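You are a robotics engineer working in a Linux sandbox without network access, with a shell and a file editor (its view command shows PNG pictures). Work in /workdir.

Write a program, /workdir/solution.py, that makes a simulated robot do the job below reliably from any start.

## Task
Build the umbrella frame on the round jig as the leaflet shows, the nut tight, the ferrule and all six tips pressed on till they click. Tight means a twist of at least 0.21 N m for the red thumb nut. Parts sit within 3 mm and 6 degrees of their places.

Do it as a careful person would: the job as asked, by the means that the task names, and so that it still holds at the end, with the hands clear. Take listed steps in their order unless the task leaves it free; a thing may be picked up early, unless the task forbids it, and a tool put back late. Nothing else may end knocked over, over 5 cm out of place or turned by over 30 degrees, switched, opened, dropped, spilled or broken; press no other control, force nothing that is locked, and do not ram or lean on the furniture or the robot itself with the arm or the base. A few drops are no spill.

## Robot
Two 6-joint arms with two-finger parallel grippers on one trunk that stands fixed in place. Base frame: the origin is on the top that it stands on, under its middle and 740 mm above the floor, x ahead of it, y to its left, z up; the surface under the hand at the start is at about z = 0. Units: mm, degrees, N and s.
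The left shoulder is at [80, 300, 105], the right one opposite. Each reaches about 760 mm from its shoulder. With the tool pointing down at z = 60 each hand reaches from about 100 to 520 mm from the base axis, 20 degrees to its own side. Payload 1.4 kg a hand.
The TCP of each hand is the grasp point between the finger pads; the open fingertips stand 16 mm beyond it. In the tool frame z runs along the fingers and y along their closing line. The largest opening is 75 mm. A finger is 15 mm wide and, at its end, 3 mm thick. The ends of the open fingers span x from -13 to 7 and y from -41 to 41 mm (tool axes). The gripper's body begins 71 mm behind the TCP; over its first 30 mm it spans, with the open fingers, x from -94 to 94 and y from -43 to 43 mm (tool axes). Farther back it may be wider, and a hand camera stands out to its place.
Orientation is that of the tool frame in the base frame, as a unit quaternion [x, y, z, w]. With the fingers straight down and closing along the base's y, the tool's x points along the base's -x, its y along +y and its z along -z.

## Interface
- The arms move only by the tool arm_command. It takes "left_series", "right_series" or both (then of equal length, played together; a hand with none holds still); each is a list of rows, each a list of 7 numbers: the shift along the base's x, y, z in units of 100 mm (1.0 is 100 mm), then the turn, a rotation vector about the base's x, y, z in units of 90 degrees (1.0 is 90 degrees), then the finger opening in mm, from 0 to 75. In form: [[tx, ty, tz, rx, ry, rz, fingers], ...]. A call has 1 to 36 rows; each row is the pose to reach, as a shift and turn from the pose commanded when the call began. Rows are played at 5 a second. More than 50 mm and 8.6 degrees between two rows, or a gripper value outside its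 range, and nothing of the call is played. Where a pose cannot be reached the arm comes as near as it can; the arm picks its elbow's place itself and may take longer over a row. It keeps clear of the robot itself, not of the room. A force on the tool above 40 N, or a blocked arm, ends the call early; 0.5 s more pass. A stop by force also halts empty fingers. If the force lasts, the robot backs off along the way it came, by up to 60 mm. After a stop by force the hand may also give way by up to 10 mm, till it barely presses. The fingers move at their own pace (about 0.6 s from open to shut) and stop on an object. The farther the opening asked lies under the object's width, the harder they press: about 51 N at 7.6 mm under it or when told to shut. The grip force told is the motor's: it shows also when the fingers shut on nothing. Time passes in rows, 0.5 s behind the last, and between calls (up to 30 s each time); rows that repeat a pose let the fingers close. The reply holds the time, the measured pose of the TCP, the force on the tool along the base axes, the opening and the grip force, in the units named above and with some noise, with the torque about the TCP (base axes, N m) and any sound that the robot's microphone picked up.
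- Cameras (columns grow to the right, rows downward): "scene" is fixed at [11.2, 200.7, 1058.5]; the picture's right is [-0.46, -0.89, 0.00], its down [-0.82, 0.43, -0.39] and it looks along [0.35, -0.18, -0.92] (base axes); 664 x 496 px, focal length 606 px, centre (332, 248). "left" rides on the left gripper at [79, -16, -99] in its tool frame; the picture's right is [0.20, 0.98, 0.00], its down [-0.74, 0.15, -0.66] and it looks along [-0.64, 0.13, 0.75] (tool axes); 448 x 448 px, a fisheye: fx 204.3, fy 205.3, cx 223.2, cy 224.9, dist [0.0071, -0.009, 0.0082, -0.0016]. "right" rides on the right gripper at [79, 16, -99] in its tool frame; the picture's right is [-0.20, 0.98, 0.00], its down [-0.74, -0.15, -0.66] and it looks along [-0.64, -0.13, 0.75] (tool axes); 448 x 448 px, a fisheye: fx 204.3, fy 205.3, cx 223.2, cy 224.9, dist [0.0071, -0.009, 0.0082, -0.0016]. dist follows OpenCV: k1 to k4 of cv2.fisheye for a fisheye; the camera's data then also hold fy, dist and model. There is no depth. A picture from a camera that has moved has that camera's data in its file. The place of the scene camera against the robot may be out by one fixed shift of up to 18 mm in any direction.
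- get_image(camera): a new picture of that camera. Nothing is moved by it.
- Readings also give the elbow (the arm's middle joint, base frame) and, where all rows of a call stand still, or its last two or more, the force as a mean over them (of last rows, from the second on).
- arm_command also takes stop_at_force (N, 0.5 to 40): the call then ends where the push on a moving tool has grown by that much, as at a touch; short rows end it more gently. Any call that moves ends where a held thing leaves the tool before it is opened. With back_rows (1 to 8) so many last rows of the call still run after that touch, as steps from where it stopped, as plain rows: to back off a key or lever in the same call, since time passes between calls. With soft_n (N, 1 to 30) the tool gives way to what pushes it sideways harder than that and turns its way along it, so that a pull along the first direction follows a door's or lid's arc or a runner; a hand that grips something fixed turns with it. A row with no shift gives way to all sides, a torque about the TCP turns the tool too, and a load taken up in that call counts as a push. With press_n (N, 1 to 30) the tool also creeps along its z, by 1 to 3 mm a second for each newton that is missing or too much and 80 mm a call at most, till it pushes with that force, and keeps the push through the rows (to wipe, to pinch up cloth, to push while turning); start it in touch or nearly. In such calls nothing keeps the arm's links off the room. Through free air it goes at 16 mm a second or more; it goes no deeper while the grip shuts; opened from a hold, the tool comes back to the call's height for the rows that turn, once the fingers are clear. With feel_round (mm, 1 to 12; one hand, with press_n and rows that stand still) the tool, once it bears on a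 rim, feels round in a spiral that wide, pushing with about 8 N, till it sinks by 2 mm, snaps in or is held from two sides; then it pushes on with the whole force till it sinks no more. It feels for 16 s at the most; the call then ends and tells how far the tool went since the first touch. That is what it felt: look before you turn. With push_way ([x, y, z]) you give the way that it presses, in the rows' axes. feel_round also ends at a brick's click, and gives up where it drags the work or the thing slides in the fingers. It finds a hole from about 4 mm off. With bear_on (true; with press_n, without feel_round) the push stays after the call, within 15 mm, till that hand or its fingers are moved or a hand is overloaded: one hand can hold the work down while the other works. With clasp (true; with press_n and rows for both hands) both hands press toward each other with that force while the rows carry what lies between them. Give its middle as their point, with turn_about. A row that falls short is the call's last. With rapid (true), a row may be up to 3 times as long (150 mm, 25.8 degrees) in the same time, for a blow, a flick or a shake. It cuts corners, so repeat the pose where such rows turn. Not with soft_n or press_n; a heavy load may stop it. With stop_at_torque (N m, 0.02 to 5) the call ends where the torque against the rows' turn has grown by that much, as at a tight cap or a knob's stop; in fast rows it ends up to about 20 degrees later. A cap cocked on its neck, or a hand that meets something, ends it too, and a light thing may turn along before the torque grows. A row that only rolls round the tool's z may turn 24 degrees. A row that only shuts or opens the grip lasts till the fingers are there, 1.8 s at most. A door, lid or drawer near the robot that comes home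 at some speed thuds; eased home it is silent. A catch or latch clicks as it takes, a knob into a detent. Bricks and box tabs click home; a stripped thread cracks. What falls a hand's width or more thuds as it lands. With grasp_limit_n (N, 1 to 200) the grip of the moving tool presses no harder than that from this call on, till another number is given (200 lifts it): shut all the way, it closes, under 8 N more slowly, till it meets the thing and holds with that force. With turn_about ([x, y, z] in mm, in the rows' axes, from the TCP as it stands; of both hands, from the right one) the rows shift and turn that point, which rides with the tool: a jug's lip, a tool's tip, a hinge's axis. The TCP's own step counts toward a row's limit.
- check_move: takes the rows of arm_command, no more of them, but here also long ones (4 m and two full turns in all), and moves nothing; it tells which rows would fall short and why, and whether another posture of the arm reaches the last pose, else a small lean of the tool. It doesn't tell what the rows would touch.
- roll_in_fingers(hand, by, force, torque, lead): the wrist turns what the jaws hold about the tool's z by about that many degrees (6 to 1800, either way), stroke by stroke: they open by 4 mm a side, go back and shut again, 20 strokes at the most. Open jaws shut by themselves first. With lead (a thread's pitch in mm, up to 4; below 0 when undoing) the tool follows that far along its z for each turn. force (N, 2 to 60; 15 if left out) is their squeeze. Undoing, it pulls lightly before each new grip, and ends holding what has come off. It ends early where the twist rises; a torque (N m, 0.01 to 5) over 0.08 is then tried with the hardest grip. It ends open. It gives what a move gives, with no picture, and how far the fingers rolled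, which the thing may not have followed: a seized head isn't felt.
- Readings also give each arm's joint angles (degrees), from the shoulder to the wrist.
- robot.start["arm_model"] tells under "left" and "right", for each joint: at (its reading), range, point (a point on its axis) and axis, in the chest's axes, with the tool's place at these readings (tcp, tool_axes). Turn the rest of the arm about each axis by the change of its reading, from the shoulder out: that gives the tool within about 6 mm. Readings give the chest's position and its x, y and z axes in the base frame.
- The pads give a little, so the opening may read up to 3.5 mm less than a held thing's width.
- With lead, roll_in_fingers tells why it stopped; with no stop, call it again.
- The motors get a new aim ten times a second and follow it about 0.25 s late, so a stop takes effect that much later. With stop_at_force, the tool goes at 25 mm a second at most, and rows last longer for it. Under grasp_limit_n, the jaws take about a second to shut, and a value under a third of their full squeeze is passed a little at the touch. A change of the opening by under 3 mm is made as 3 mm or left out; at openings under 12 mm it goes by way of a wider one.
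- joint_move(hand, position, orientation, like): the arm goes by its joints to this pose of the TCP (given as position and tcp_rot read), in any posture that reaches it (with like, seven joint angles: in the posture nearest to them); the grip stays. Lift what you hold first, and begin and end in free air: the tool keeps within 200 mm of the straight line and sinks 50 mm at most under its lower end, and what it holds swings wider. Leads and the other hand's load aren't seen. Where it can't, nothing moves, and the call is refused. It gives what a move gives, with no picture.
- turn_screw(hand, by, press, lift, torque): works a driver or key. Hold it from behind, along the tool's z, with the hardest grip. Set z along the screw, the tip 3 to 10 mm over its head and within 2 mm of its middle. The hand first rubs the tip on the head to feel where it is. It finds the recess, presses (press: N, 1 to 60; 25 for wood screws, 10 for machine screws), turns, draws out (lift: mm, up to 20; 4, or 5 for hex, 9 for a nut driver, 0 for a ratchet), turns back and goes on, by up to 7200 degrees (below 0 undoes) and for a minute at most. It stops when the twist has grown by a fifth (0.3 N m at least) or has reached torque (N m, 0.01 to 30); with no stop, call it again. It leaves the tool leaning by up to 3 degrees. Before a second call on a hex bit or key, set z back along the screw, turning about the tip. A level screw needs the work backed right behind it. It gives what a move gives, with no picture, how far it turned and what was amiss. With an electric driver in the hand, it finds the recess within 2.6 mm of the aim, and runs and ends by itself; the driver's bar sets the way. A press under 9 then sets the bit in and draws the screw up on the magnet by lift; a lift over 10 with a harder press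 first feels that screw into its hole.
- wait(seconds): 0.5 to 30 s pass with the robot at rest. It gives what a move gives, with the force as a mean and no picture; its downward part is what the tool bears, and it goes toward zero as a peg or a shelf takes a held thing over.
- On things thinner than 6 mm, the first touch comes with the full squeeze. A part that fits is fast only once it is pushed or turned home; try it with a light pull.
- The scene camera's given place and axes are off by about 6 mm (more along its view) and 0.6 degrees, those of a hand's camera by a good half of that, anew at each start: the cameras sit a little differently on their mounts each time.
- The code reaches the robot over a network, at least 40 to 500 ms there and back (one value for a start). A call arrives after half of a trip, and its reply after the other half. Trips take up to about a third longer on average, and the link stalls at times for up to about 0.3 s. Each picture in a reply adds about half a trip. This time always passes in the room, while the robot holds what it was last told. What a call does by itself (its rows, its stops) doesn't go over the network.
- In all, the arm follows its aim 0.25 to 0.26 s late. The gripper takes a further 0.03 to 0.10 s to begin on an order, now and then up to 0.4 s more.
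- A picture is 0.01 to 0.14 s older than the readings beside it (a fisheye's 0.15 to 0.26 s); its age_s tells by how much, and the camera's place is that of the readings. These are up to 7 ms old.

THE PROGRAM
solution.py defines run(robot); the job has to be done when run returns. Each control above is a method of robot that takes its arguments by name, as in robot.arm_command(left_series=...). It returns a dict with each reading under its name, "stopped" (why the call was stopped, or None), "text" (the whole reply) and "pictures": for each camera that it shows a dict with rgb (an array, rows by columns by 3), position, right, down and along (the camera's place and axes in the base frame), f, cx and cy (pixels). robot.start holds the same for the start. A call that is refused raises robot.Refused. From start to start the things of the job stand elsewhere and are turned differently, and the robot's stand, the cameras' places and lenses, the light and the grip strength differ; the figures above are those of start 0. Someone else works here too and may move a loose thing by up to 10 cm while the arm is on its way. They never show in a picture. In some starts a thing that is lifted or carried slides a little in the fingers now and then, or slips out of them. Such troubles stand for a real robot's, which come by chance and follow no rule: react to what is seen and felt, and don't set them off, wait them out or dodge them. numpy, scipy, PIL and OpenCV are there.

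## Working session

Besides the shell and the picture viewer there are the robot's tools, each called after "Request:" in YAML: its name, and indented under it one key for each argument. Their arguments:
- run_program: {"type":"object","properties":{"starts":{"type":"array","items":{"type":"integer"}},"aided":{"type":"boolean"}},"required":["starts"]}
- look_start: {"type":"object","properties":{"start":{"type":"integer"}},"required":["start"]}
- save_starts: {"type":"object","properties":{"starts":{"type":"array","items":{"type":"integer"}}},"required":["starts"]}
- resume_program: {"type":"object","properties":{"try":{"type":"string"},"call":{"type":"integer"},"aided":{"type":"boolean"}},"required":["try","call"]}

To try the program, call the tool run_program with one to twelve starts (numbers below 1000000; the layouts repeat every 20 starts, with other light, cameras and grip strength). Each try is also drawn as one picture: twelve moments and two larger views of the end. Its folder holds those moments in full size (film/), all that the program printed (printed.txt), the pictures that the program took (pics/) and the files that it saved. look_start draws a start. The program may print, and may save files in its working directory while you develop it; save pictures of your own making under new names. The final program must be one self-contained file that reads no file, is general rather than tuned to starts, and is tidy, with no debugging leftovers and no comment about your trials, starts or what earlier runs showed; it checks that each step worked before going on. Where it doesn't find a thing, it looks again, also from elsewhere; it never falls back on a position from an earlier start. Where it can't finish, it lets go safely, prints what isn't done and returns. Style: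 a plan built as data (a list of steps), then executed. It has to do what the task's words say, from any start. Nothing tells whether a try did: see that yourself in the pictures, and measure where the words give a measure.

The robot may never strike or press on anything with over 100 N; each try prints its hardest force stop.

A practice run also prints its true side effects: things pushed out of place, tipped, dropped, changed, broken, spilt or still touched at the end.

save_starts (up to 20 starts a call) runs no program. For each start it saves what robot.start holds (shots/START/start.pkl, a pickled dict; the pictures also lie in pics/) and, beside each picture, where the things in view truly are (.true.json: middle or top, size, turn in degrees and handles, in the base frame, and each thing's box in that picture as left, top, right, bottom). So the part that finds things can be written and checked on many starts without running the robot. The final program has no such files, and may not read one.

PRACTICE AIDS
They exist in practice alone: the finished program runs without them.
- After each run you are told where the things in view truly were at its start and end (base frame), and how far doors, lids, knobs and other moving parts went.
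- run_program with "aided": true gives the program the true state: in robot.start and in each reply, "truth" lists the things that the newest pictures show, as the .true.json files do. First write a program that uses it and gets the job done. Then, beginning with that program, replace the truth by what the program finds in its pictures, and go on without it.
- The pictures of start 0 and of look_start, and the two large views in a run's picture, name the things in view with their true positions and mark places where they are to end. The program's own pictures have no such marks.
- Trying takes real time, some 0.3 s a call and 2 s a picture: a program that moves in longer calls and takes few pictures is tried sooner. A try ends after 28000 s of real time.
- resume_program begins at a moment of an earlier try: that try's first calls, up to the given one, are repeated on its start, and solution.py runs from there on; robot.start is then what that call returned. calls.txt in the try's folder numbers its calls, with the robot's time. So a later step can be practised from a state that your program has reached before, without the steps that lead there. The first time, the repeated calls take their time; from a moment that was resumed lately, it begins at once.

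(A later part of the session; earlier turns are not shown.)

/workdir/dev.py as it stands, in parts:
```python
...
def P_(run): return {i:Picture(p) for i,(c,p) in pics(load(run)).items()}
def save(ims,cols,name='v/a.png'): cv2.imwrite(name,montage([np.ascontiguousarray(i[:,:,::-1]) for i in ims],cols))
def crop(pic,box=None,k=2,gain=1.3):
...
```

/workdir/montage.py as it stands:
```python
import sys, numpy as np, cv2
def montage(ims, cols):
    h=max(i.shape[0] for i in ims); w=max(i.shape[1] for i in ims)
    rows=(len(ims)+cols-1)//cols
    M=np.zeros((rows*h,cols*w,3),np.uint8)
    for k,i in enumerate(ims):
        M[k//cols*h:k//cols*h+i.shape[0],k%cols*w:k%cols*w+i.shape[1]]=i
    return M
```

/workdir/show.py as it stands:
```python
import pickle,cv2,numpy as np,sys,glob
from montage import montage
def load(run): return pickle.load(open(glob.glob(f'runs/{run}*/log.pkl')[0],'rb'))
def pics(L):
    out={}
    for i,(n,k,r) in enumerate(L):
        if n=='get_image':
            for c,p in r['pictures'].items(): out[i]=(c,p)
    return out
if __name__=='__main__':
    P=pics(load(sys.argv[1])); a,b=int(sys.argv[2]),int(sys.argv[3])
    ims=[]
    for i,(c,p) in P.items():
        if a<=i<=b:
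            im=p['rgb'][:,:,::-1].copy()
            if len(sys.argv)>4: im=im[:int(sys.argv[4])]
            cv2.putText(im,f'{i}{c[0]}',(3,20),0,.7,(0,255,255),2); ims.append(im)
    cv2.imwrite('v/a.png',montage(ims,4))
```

```bash
cd /workdir; cat kin1.py kin2.py; ls start0/pics runs; cat shots/0/*.true.json | head -c 3000; ls shots/0 shots/0/*
```

```text
from jig0 import *
import fing, sys
from kin import fk,ik
k=1.0
g=dict(R=115,zt=9.04,rp=97.65,pr=4.73,boss=33.34,zb=39.25,fl=23.07,zf=12.86,hole=11.76,fw=12.64,fd=4.79,z0=97.12,z1=102.49,z2=109.97,fi=7.51,fi2=10.63,bolt=0)
S=jig_shape(g)
fg=dict(zip([f'fy{i}' for i in range(7)],[2.79,4.15,5.49,7.17,10.76,17.52,23.75])); fg.update({f'fx{i}':6. for i in range(7)})
fg.update(zip([f'bx{i}' for i in range(6)],[-7,-13.6,-19.5,-27,-35.8,-46.5])); fg.update(zip([f'by{i}' for i in range(6)],[.12,.16,.21,.81,1.35,2.06])); fg.update(tz=18.4,tx=4)
FS=fing.make(fg,75)
def green(p):
    t=p.tone; return (t[...,1]>1.12*t[...,0])&(t[...,1]>t[...,2]*.98)&(t[...,1]>25)
def rough(pic,J):
    m=cv2.GaussianBlur(green(pic).astype(np.float32),(0,0),1)
    a=np.arange(90)*2*np.pi/90; ring=np.c_[np.cos(a),np.sin(a),0*a]
    best=None
    for dx in range(-45,46,3):
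        for dy in range(-45,46,3):
            c=np.array([J[0]+dx,J[1]+dy,9]); u=pic.project(np.array([c+ring*108,c+ring*122])); v=pic.read(u,m)*pic.inside(u).all(0)
            s=(v[0]-v[1]).sum()
            if best is None or s>best[0]: best=(s,c)
    return best[1]
out={}
for run,J in (('008_start0',(362,-41)),('008_start18',(378,45))):
    L=load(run); P=pics(L); yaw=None
    for h in ('left','right'):
        ids=[i for i in P if P[i][0]==h]
        ss=[]
        for i in ids[:8]:
            p=Picture(P[i][1]); T=inverse(p.given)@toolT(readings(L,i),h); ss.append(Sight(p,FS,lambda x,T=T:T@nudge(x)))
        x,_=fit(ss,(3,3,3,.3,.3,.3),(12,8,4,2,2)); print(run,h,'mount',x,np.mean([s.match() for s in ss]))
        rows=[]
        for i in ids:
            p=Picture(P[i][1]); r=readings(L,i); c=rough(p,J) if len(rows)<35 else c; T0=inverse(p.given)@shift(c[0],c[1])
            res=[]
            for y in (range(0,60,5) if yaw is None else (yaw-3,yaw,yaw+3)):
                s=Sight(p,S,lambda x:T0@turn(Z*y)@nudge(x)); x1,cov=fit([s],(8,8,8,3,3,3),(8,5,3,2)); res.append((s.match(),y+x1[5],s.locate(x1),cov))
            m,y,T,cov=max(res,key=lambda t:t[0])
            if yaw is None: yaw=y
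            rows.append(dict(i=i,q=np.delete(r[h+'_joint angles'],2),tool=toolT(r,h),given=p.given,T=T,cov=cov,m=m,mount=x))
        out[run,h]=rows; print(yaw,np.array([r['m'] for r in rows[:35]]))
pickle.dump(out,open('kin1.pkl','wb'))
from dev import *
from kin import fk,ik,SIDE,Rz,Ry,Rx
D=pickle.load(open('kin1.pkl','rb'))
def torques(h,q):
    p,R,(S,E,J,W)=fk(h,q,True); s=SIDE[h]
    G=p+R@[-40,0,-95]
    masses=[((S+E)/2,1.47),((E+J)/2,.98),((J+W)/2,.47),(W,.4),(G,.8)]
    y=Rz(s*q[0])@[0,1,0]; a4=q[1]+q[2]+q[3]-180; x5=Rz(s*q[0])@Ry(a4)@[-s,0,0]; z6=R[:,2]*s
    def t(o,ax,k): return sum(np.cross(c-o,[0,0,-9.81*m])@ax for c,m in masses[k:])/1000
    return np.array([0,t(S,y,0),t(E,y,1),t(J,y,2),t(W,x5,3),t(W,z6,4)])
def model(run,feats,verbose=True):
    rows=[(h,r) for h in ('left','right') for r in D[run,h][:35] if r['m']>0.6]
    for h,r in rows: r['t']=torques(h,r['q']); r['M']=inverse(r['tool'])@r['given']; r['dT']=inverse(pose(*fk(h,r['q'])))@r['tool']
    W0=rows[0][1]['given']@rows[0][1]['T']; j0=shift(*W0[:2,3])@turn(Z*heading(W0[:,0]))
    nf=feats(rows[0][1]).shape[1]; n=nf+6
    def res(x,raw=False):
        Tj=j0@nudge([x[0],x[1],x[4],0,0,x[2]]); out=[]
        for h,r in rows:
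            y=x[5+n*(h=='right'):][:n]
            T=pose(*fk(h,r['q']+feats(r)@y[6:]))@r['dT']@nudge(y[:6])@r['M']
            Tm=r['T'].copy(); Tm[:3,3]*=1+x[3]/100
            d=inverse(Tm)@inverse(T)@Tj; out.append(np.r_[d[:3,3],turn_vector(d)])
        out=np.array(out)
        if raw: return out
        pri=np.r_[x[4]/1,[x[5+n*k:][:n]/np.r_[3,3,3,.3,.3,.3,np.full(nf,3.)] for k in (0,1)][0],x[5+n:][:n]/np.r_[3,3,3,.3,.3,.3,np.full(nf,3.)]]
        return np.r_[(out/[.5,.5,.5,.15,.15,.15]).ravel(),pri]
    s=least_squares(res,np.zeros(5+2*n),loss='soft_l1'); o=res(s.x,True); hs=np.array([h for h,r in rows])
    print(run,'rms L',o[hs=='left'].std(0),'R',o[hs=='right'].std(0),'scale %.2f z %.2f'%(s.x[3],s.x[4]))
    if verbose:
        for k in (0,1): print('   mount',s.x[5+n*k:][:6],'par',s.x[5+n*k:][6:n])
    return rows,o
if __name__=='__main__':
  for run in ('008_start0','008_start18'):
    model(run,lambda r:np.zeros((6,0)),False)
    model(run,lambda r:np.eye(6))
    model(run,lambda r:np.c_[np.eye(6),np.diag(r['t'])[:,1:]])
    model(run,lambda r:np.c_[np.eye(6),np.diag(r['t'])[:,1:],np.diag(np.tanh(r['t']/.05))[:,3:]])
    model(run,lambda r:np.c_[np.eye(6),np.diag(r['t'])[:,1:],np.diag(np.radians(r['q']-[30,20,80,60,90,0]))])
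runs:
002_start1
003_start0
004_start9
005_start19
006_start19
007_start19
008_start0
008_start18
008_start3

start0/pics:
000_left.json
000_left.png
000_right.json
000_right.png
000_scene.json
000_scene.png
shots/0/start.pkl

shots/0:
pics
start.pkl

shots/0/pics:
000_left.json
000_left.png
000_left.true.json
000_right.json
000_right.png
000_right.true.json
000_scene.json
000_scene.png
000_scene.true.jsoncat: 'shots/0/*.true.json': No such file or directory
```

View /workdir/start0/pics/000_scene.png

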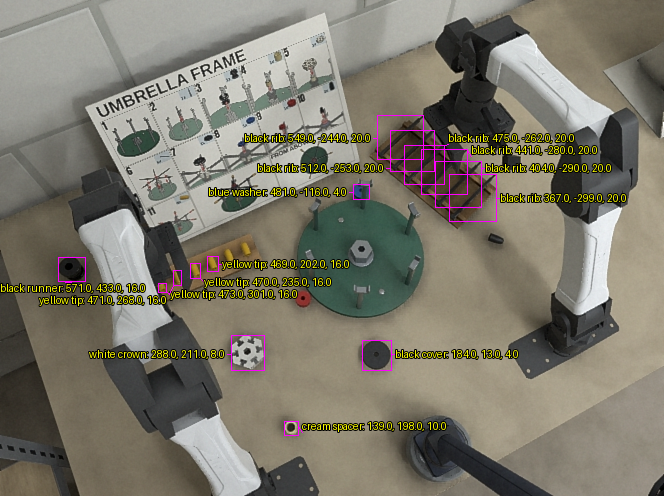

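```bash
cd /workdir; rm -f v/a.png; python3 - <<'E'
from dev import *
P=P_('004'); print(list(P))
ims=[]
for i in list(P)[:24]:
    im=P[i].rgb[:330].copy(); cv2.putText(im,str(i),(3,20),0,.7,(255,255,0),2); ims.append(im)
save(ims,4)
E
cat shots/9/pics/000_scene.true.json | head -c 2500
```

```text
[4, 6, 8, 10, 12, 14, 16, 19, 21, 24, 27, 29, 31, 35, 37, 39, 42, 44, 46, 48, 51, 53, 55, 58, 61, 63, 66, 68, 70, 72, 74, 76, 79, 80, 82, 84]
{"time_s": 0.0, "things": [{"name": "umbrella shaft", "centre": [450.0, 328.0, 81.0], "size": [22.0, 22.0, 141.0], "yaw": -90.0, "tilt": 0, "foot_top_z": [10.0, 151.0], "box": [421, 144, 431, 182]}, {"name": "black runner", "centre": [168.0, -178.0, 16.0], "size": [38.0, 38.0, 32.0], "yaw": 56.0, "tilt": 0, "foot_top_z": [0.0, 32.0], "box": [315, 287, 342, 320]}, {"name": "cream spacer", "centre": [281.0, 242.0, 10.0], "size": [21.0, 21.0, 20.0], "yaw": 117.0, "tilt": 0, "foot_top_z": [0.0, 20.0], "box": [350, 200, 361, 212]}, {"name": "white crown", "centre": [151.0, 38.0, 8.0], "size": [52.0, 60.0, 16.0], "yaw": 75.0, "tilt": 0, "foot_top_z": [0.0, 16.0], "box": [310, 243, 318, 259]}, {"name": "black rib", "centre": [159.0, -440.0, 20.0], "size": [8.0, 12.0, 133.0], "yaw": 106.0, "tilt": 90, "foot_top_z": [16.0, 24.0], "box": [323, 381, 387, 464]}, {"name": "black rib", "centre": [196.0, -432.0, 20.0], "size": [8.0, 12.0, 133.0], "yaw": 106.0, "tilt": 90, "foot_top_z": [16.0, 24.0], "box": [356, 375, 424, 455]}, {"name": "black rib", "centre": [233.0, -425.0, 20.0], "size": [8.0, 12.0, 133.0], "yaw": 106.0, "tilt": 90, "foot_top_z": [16.0, 24.0], "box": [387, 369, 460, 446]}, {"name": "black rib", "centre": [268.0, -409.0, 20.0], "size": [8.0, 12.0, 133.0], "yaw": 106.0, "tilt": 90, "foot_top_z": [16.0, 24.0], "box": [414, 359, 488,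 432]}, {"name": "black rib", "centre": [306.0, -402.0, 20.0], "size": [8.0, 12.0, 133.0], "yaw": 106.0, "tilt": 90, "foot_top_z": [16.0, 24.0], "box": [443, 353, 521, 424]}, {"name": "black rib", "centre": [343.0, -394.0, 20.0], "size": [8.0, 12.0, 133.0], "yaw": 106.0, "tilt": 90, "foot_top_z": [16.0, 24.0], "box": [471, 348, 553, 416]}, {"name": "black cover", "centre": [349.0, 229.0, 4.0], "size": [50.0, 50.0, 8.0], "yaw": -129.0, "tilt": 0, "foot_top_z": [0.0, 8.0], "box": [377, 204, 397, 215]}, {"name": "blue washer", "centre": [226.0, 167.0, 4.0], "size": [32.0, 32.0, 8.0], "yaw": -110.0, "tilt": 0, "foot_top_z": [0.0, 8.0], "box": [325, 218, 342, 228]}, {"name": "yellow tip", "centre": [451.0, 283.0, 16.0], "size": [12.0, 12.0, 26.0], "yaw": -90.0, "tilt": 90, "foot_top_z": [8.0, 23.0], "box": [425, 191, 438, 197]}, {"name": "yellow tip", "centre": [451.0, 250.0, 16.0], "size": [12.0, 12.0, 26.0], "yaw": -90.0, "tilt": 90, "foot_top_z": [8.0, 23.0], "box": [429, 196, 443, 202]}, {"name": "yellow tip", "centre": [451.0, 217.0, 16.0], "size": [12.0, 12.0, 26.0], "yaw": -90.0, "tilt": 90, "foot_top_z": [8.0, 23.0], "box":
```

View /workdir/v/a.png

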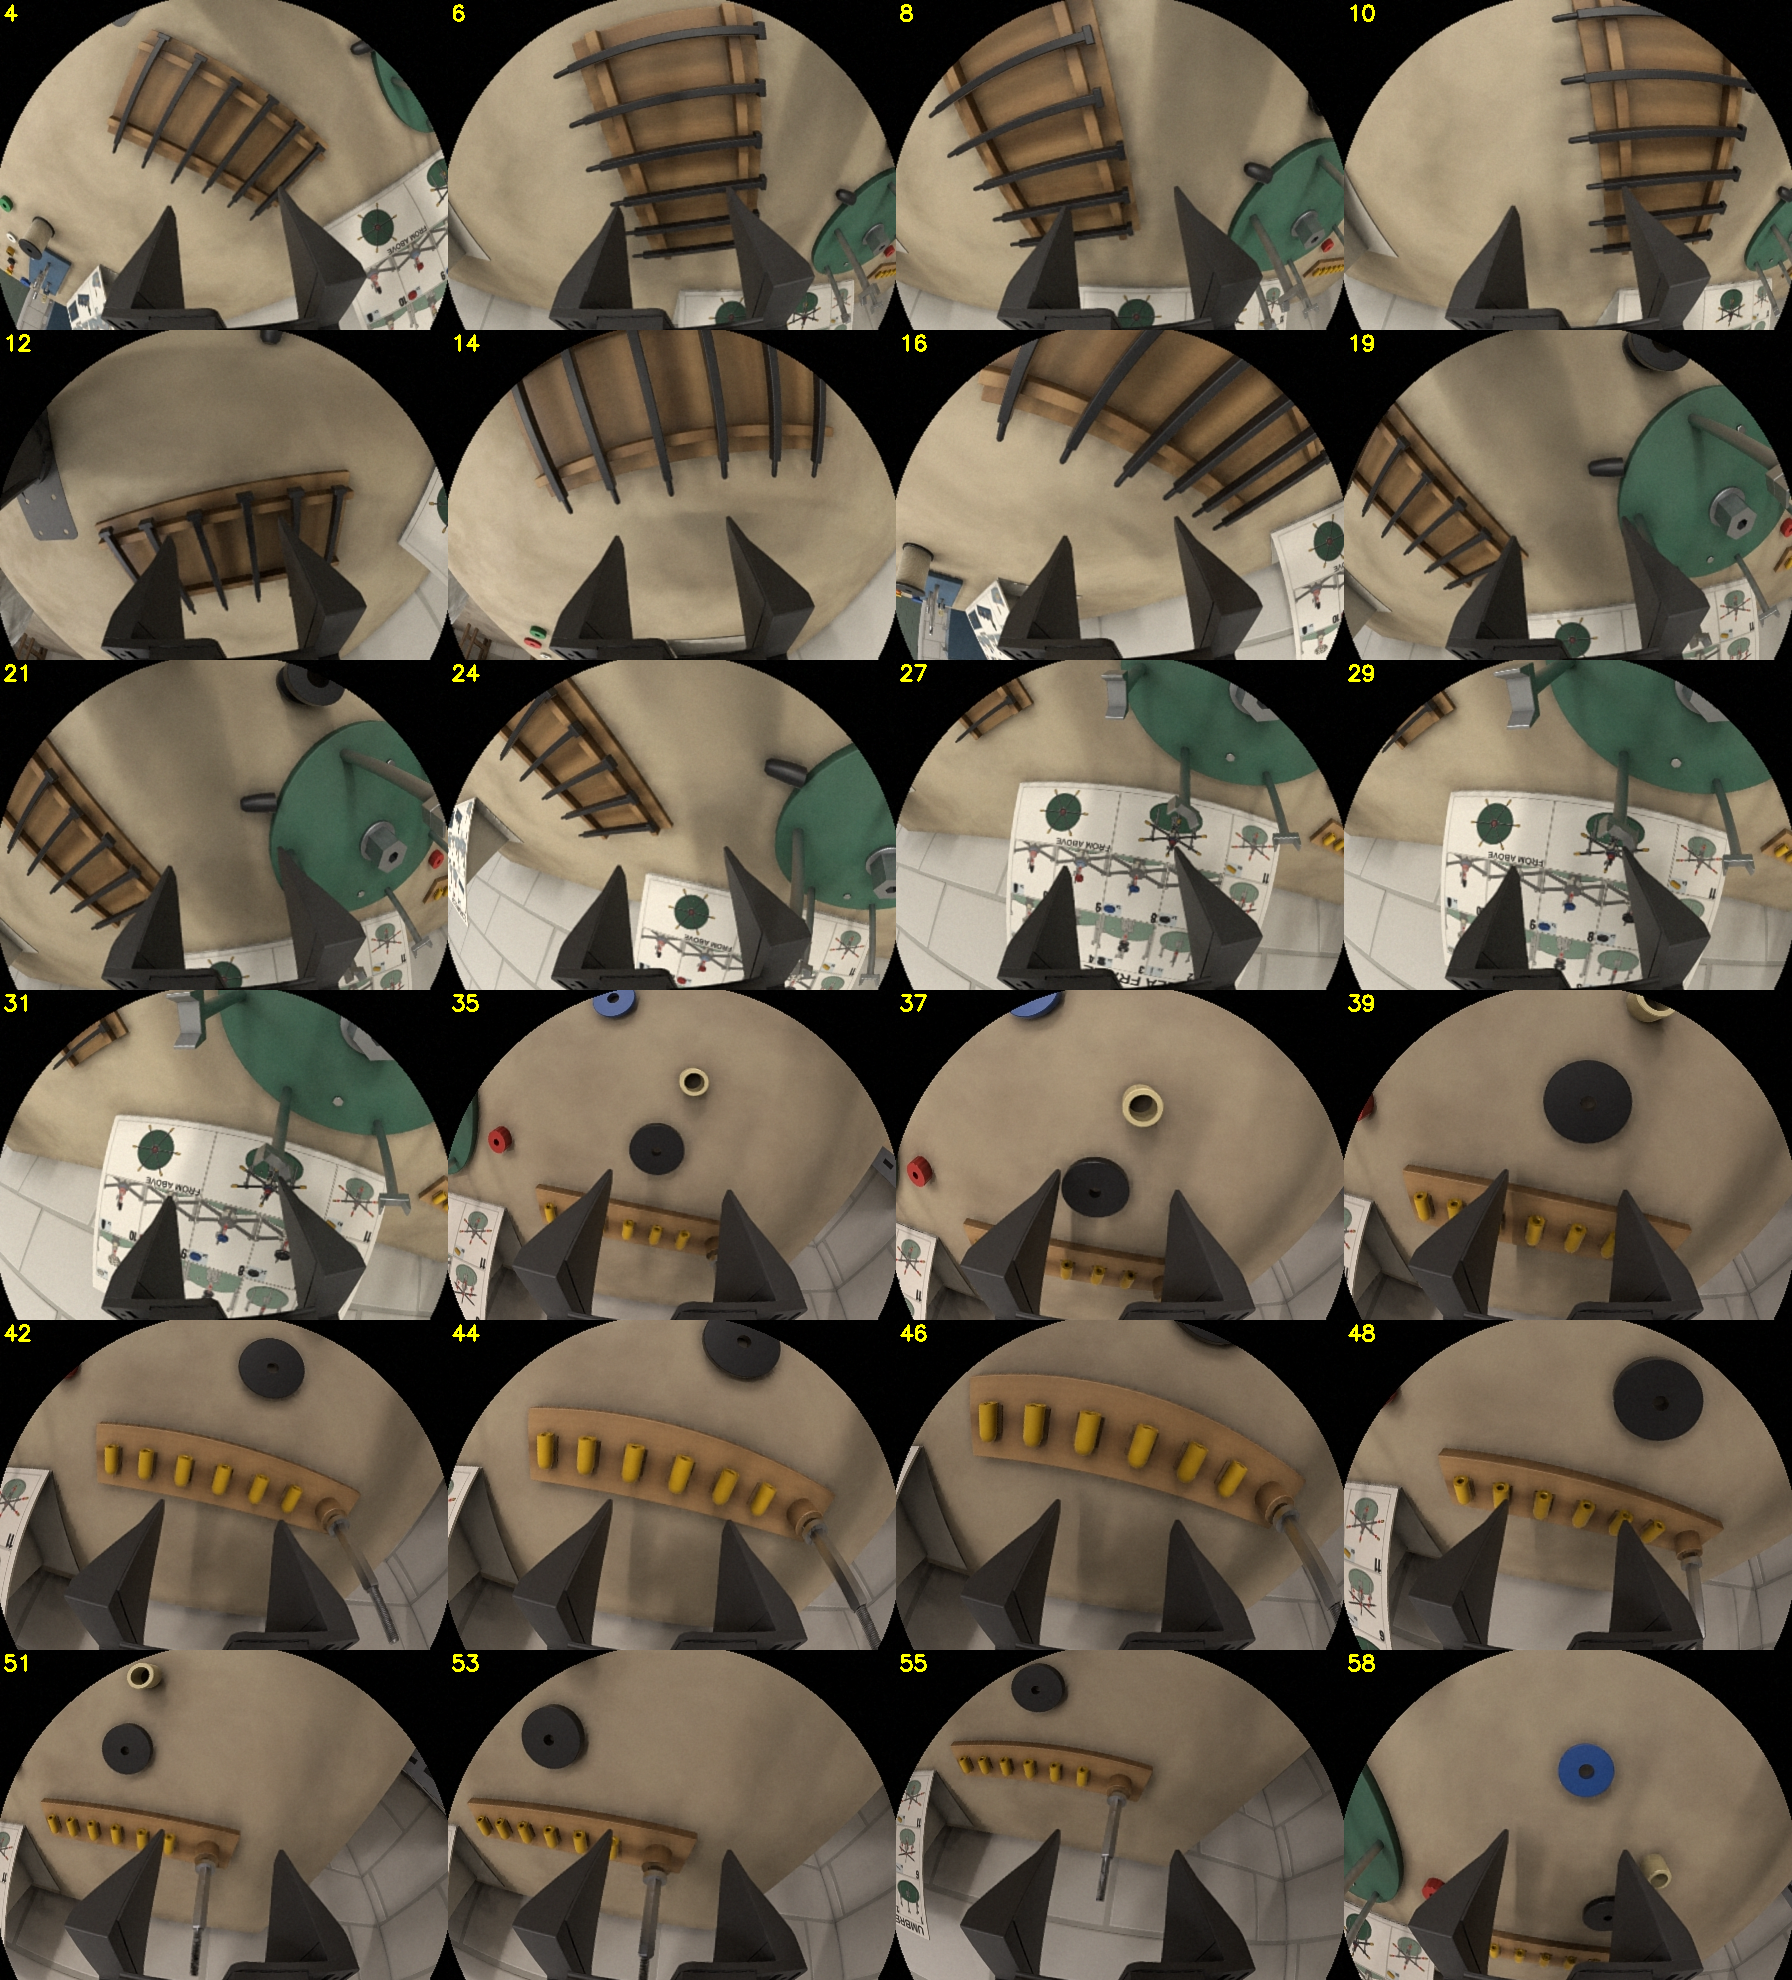

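```bash
cd /workdir; rm -f v/a.png; python3 - <<'E'
from dev import *
P=P_('004')
ims=[crop(P[6],(90,10,340,170),3.6,1.6)[0],crop(P[8],(20,10,270,170),3.6,1.6)[0],crop(P[16],(70,0,320,160),3.6,1.6)[0],crop(P[12],(90,130,340,290),3.6,1.6)[0],
crop(P[46],(60,40,310,200),3.6,1.6)[0],crop(P[48],(80,110,330,270),3.6,1.6)[0]]
save(ims,2)
E
```

```text
(no output)
```

View /workdir/v/a.png

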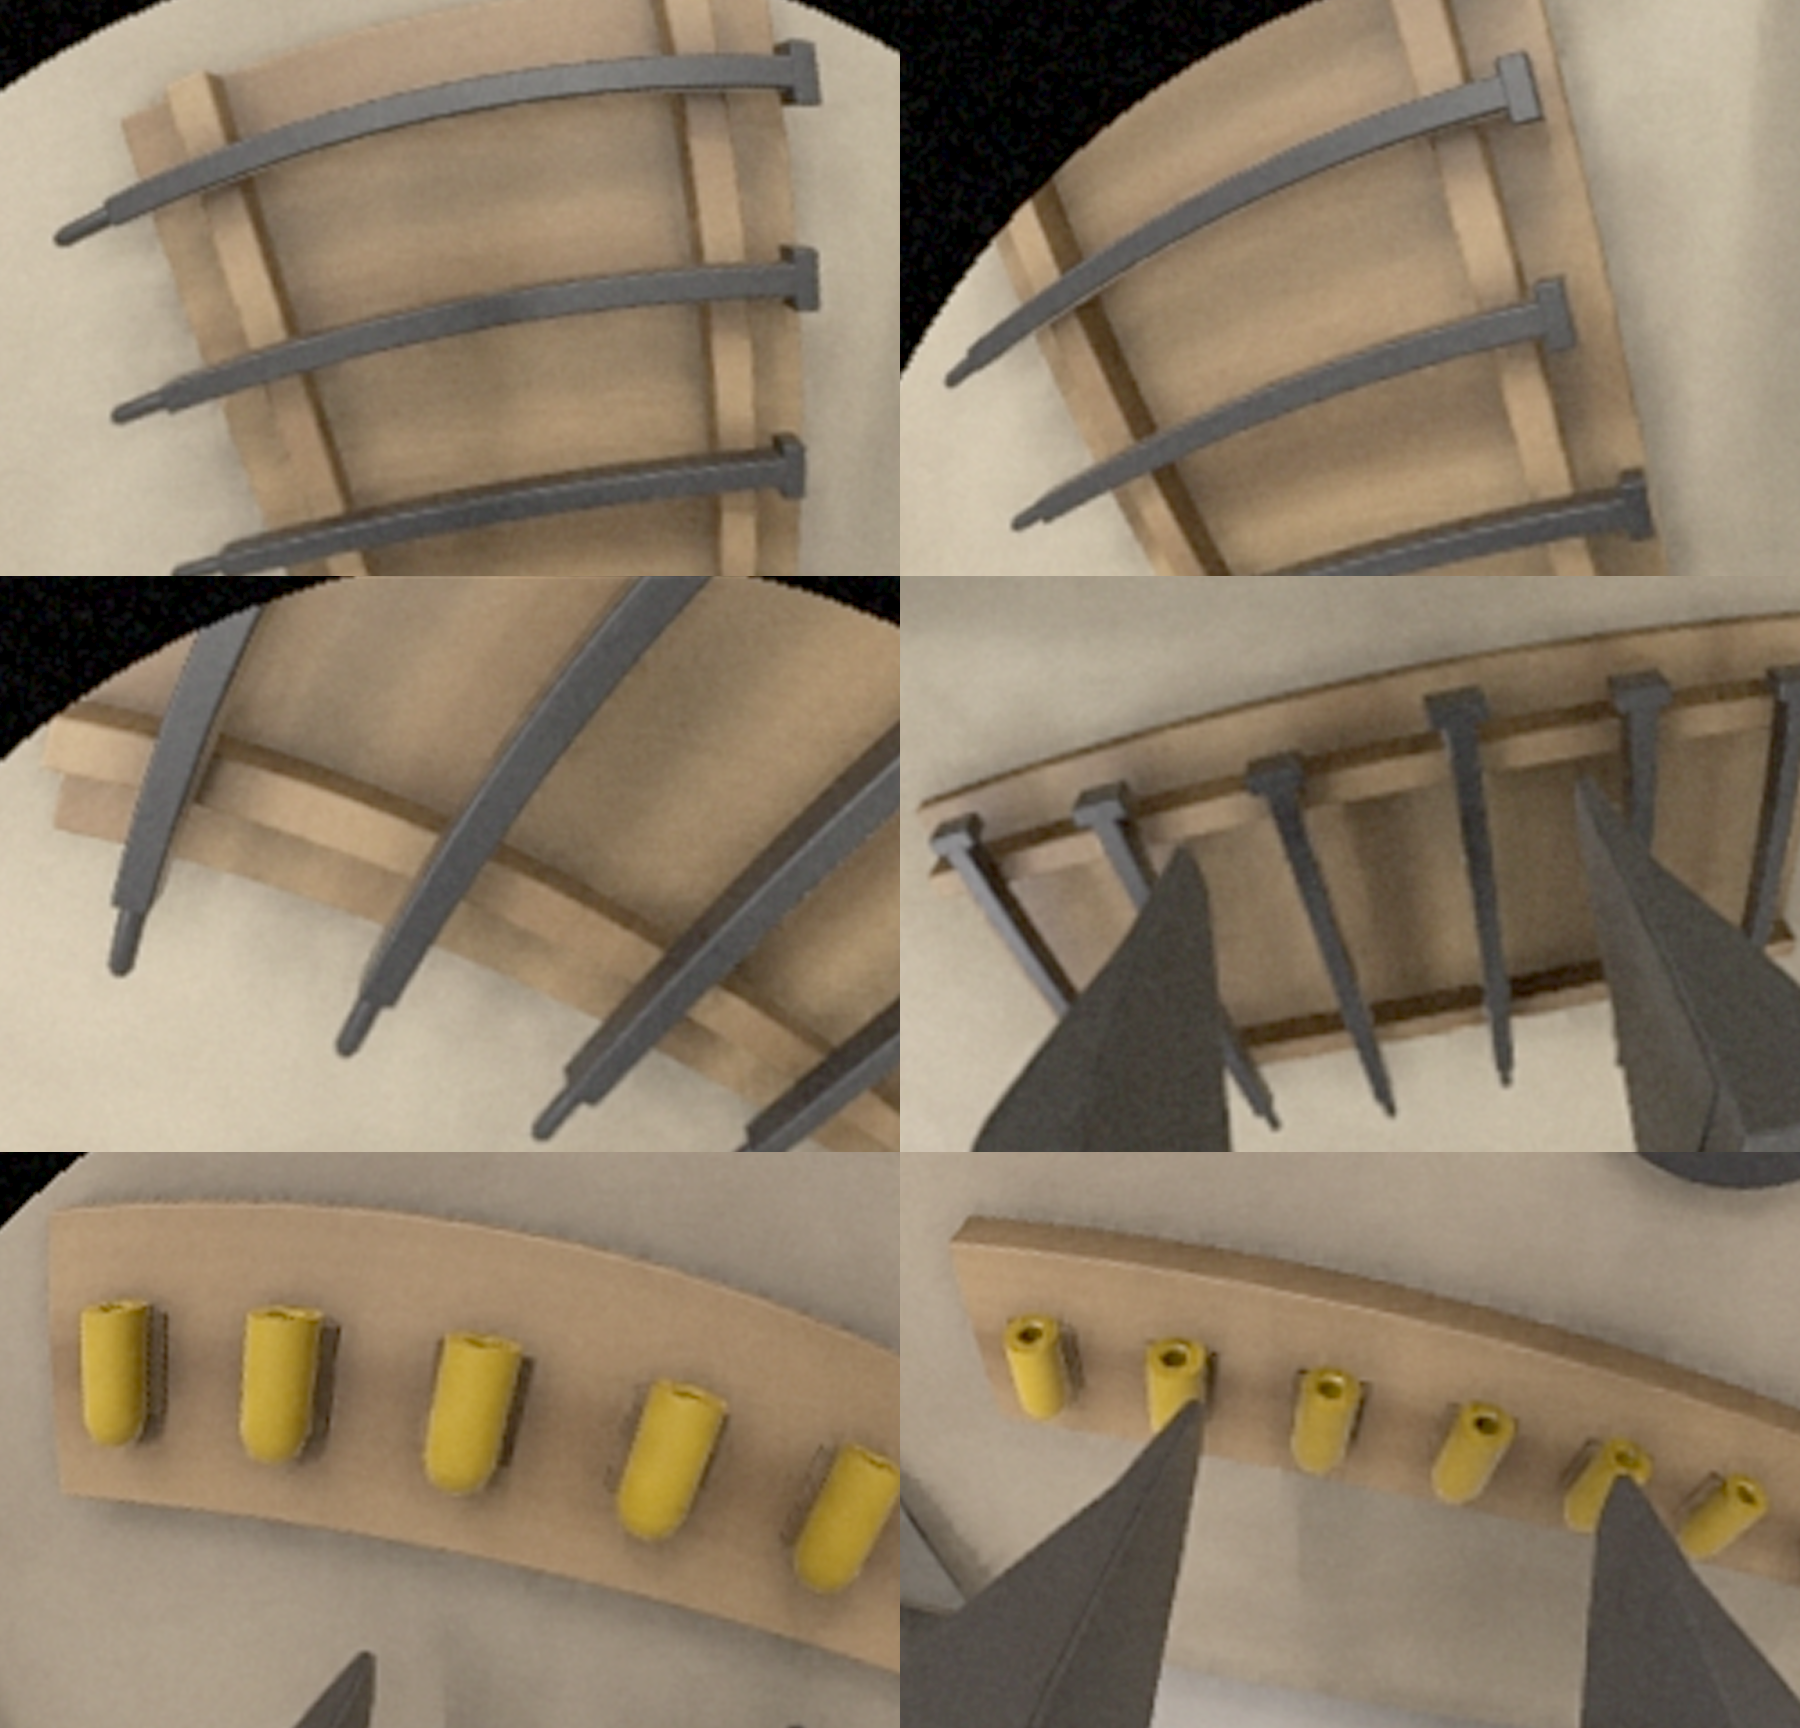

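```bash
cd /workdir; rm -f v/a.png; python3 - <<'E'
from dev import *
P=P_('004'); Q=P_('007'); print(list(Q))
ims=[]
for i in (61,63,66,68):
    im=P[i].rgb[:330].copy(); cv2.putText(im,str(i),(3,20),0,.7,(255,255,0),2); ims.append(im)
for i in list(Q)[:12]:
    im=Q[i].rgb[:330].copy(); cv2.putText(im,'q'+str(i),(3,20),0,.7,(255,255,0),2); ims.append(im)
save(ims,4)
E
```

```text
[5, 7, 9, 11, 13, 17, 19, 21, 25, 27, 29, 31, 33, 36, 38, 40, 42, 46, 48, 50, 52]
```

View /workdir/v/a.png

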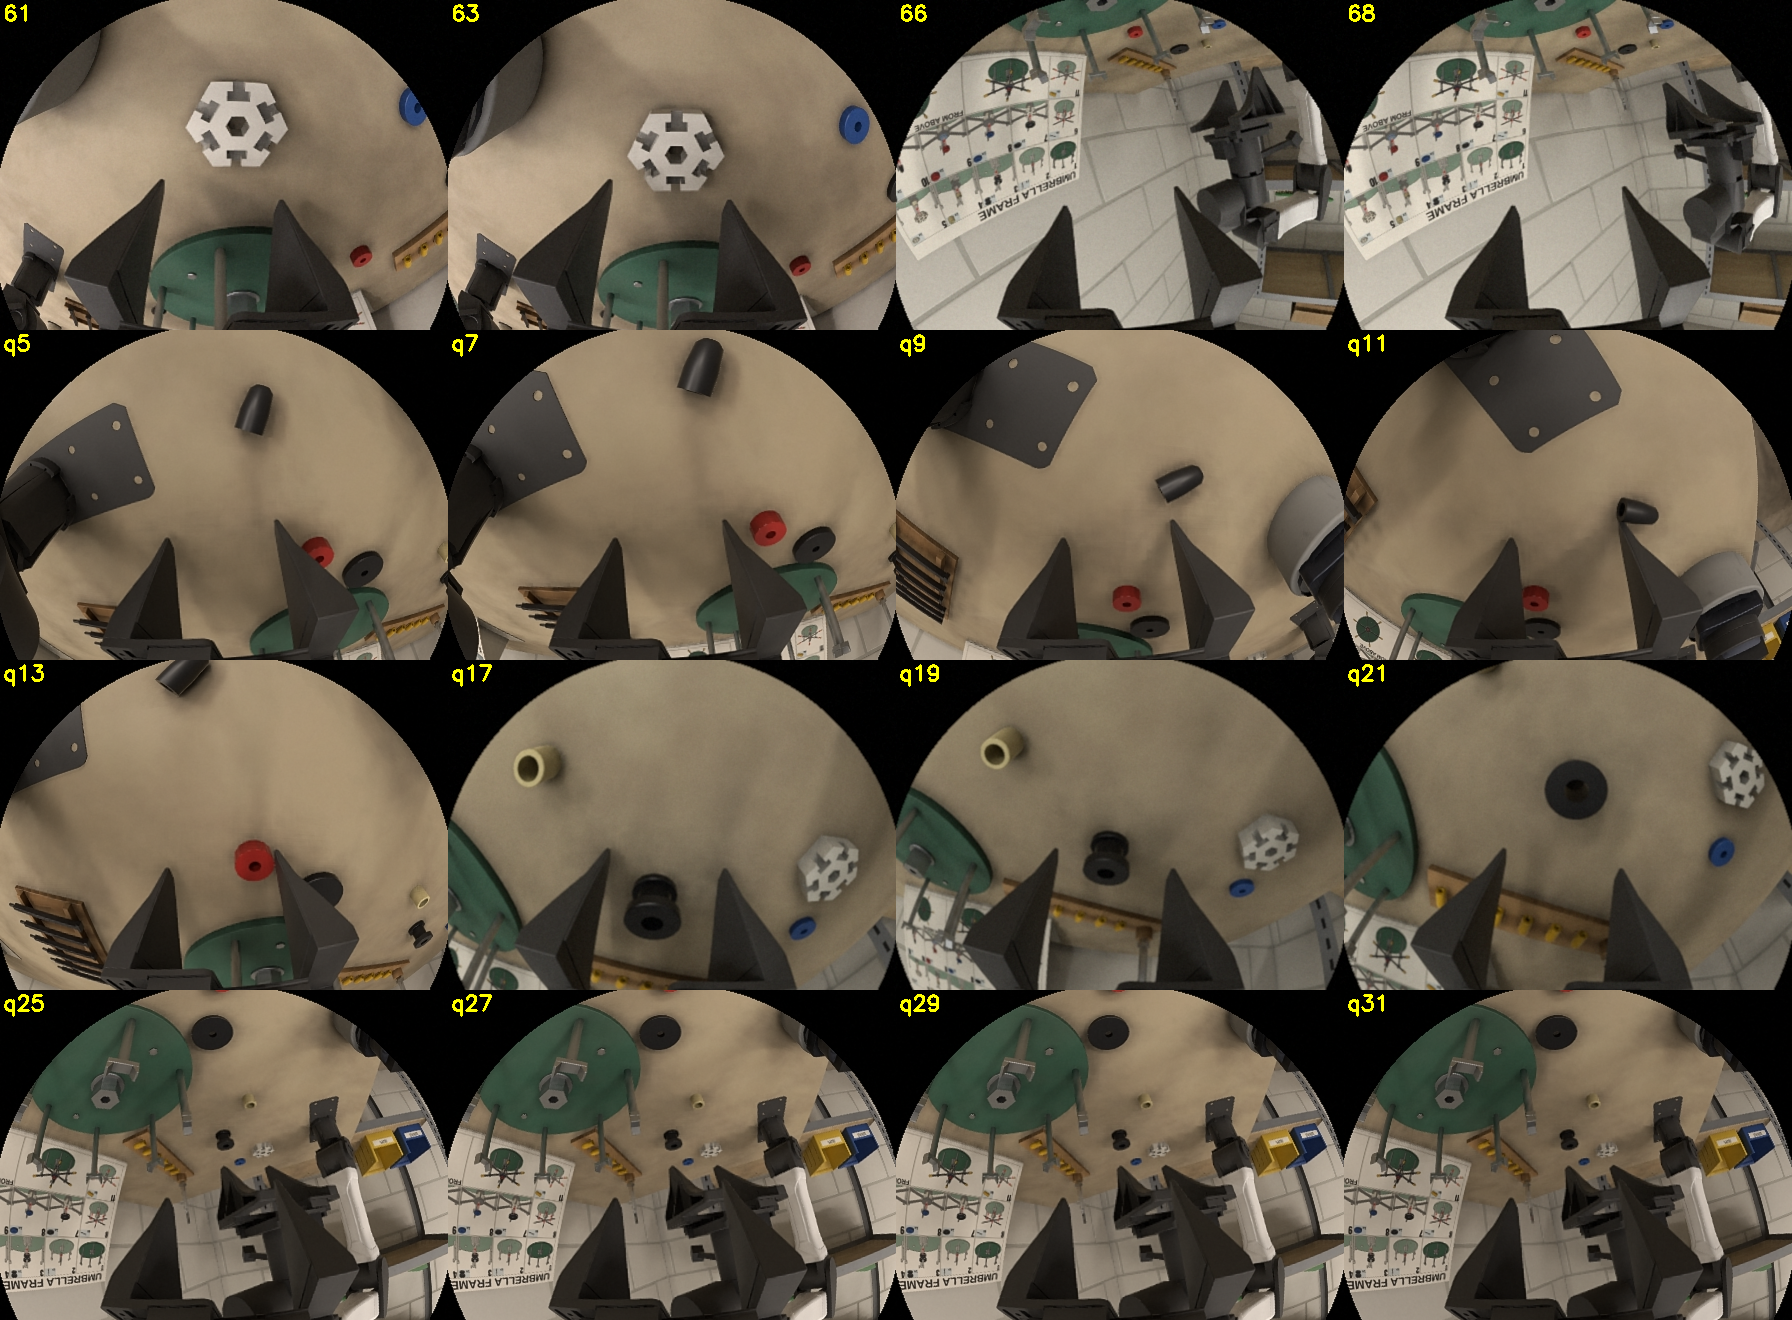

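```bash
cd /workdir; rm -f v/a.png; python3 - <<'E'
from dev import *
P=P_('004'); Q=P_('007')
def c(p,x,y,h,g=1.5): return crop(p,(x-h,y-h,x+h,y+h),440/(2*h),g)[0]
ims=[c(P[61],238,125,58,1.0),c(P[63],228,150,58,1.0),c(Q[7],252,38,38,2),c(Q[5],255,80,34,2),c(Q[9],283,153,34,2),c(Q[11],293,181,30,2),c(Q[13],254,200,28),c(Q[7],320,197,28),
c(Q[17],204,246,45,2.2),c(Q[19],210,198,38,2.2),c(Q[21],232,129,40,2.2),c(P[39],244,112,52,2.2),c(P[37],246,116,30),c(P[58],242,121,36),c(P[44],385,255,78),c(P[51],205,260,72),c(P[53],205,260,72),c(P[55],215,195,66),c(P[42],360,250,80),c(P[46],385,215,62)]
save(ims,4)
E
```

```text
(no output)
```

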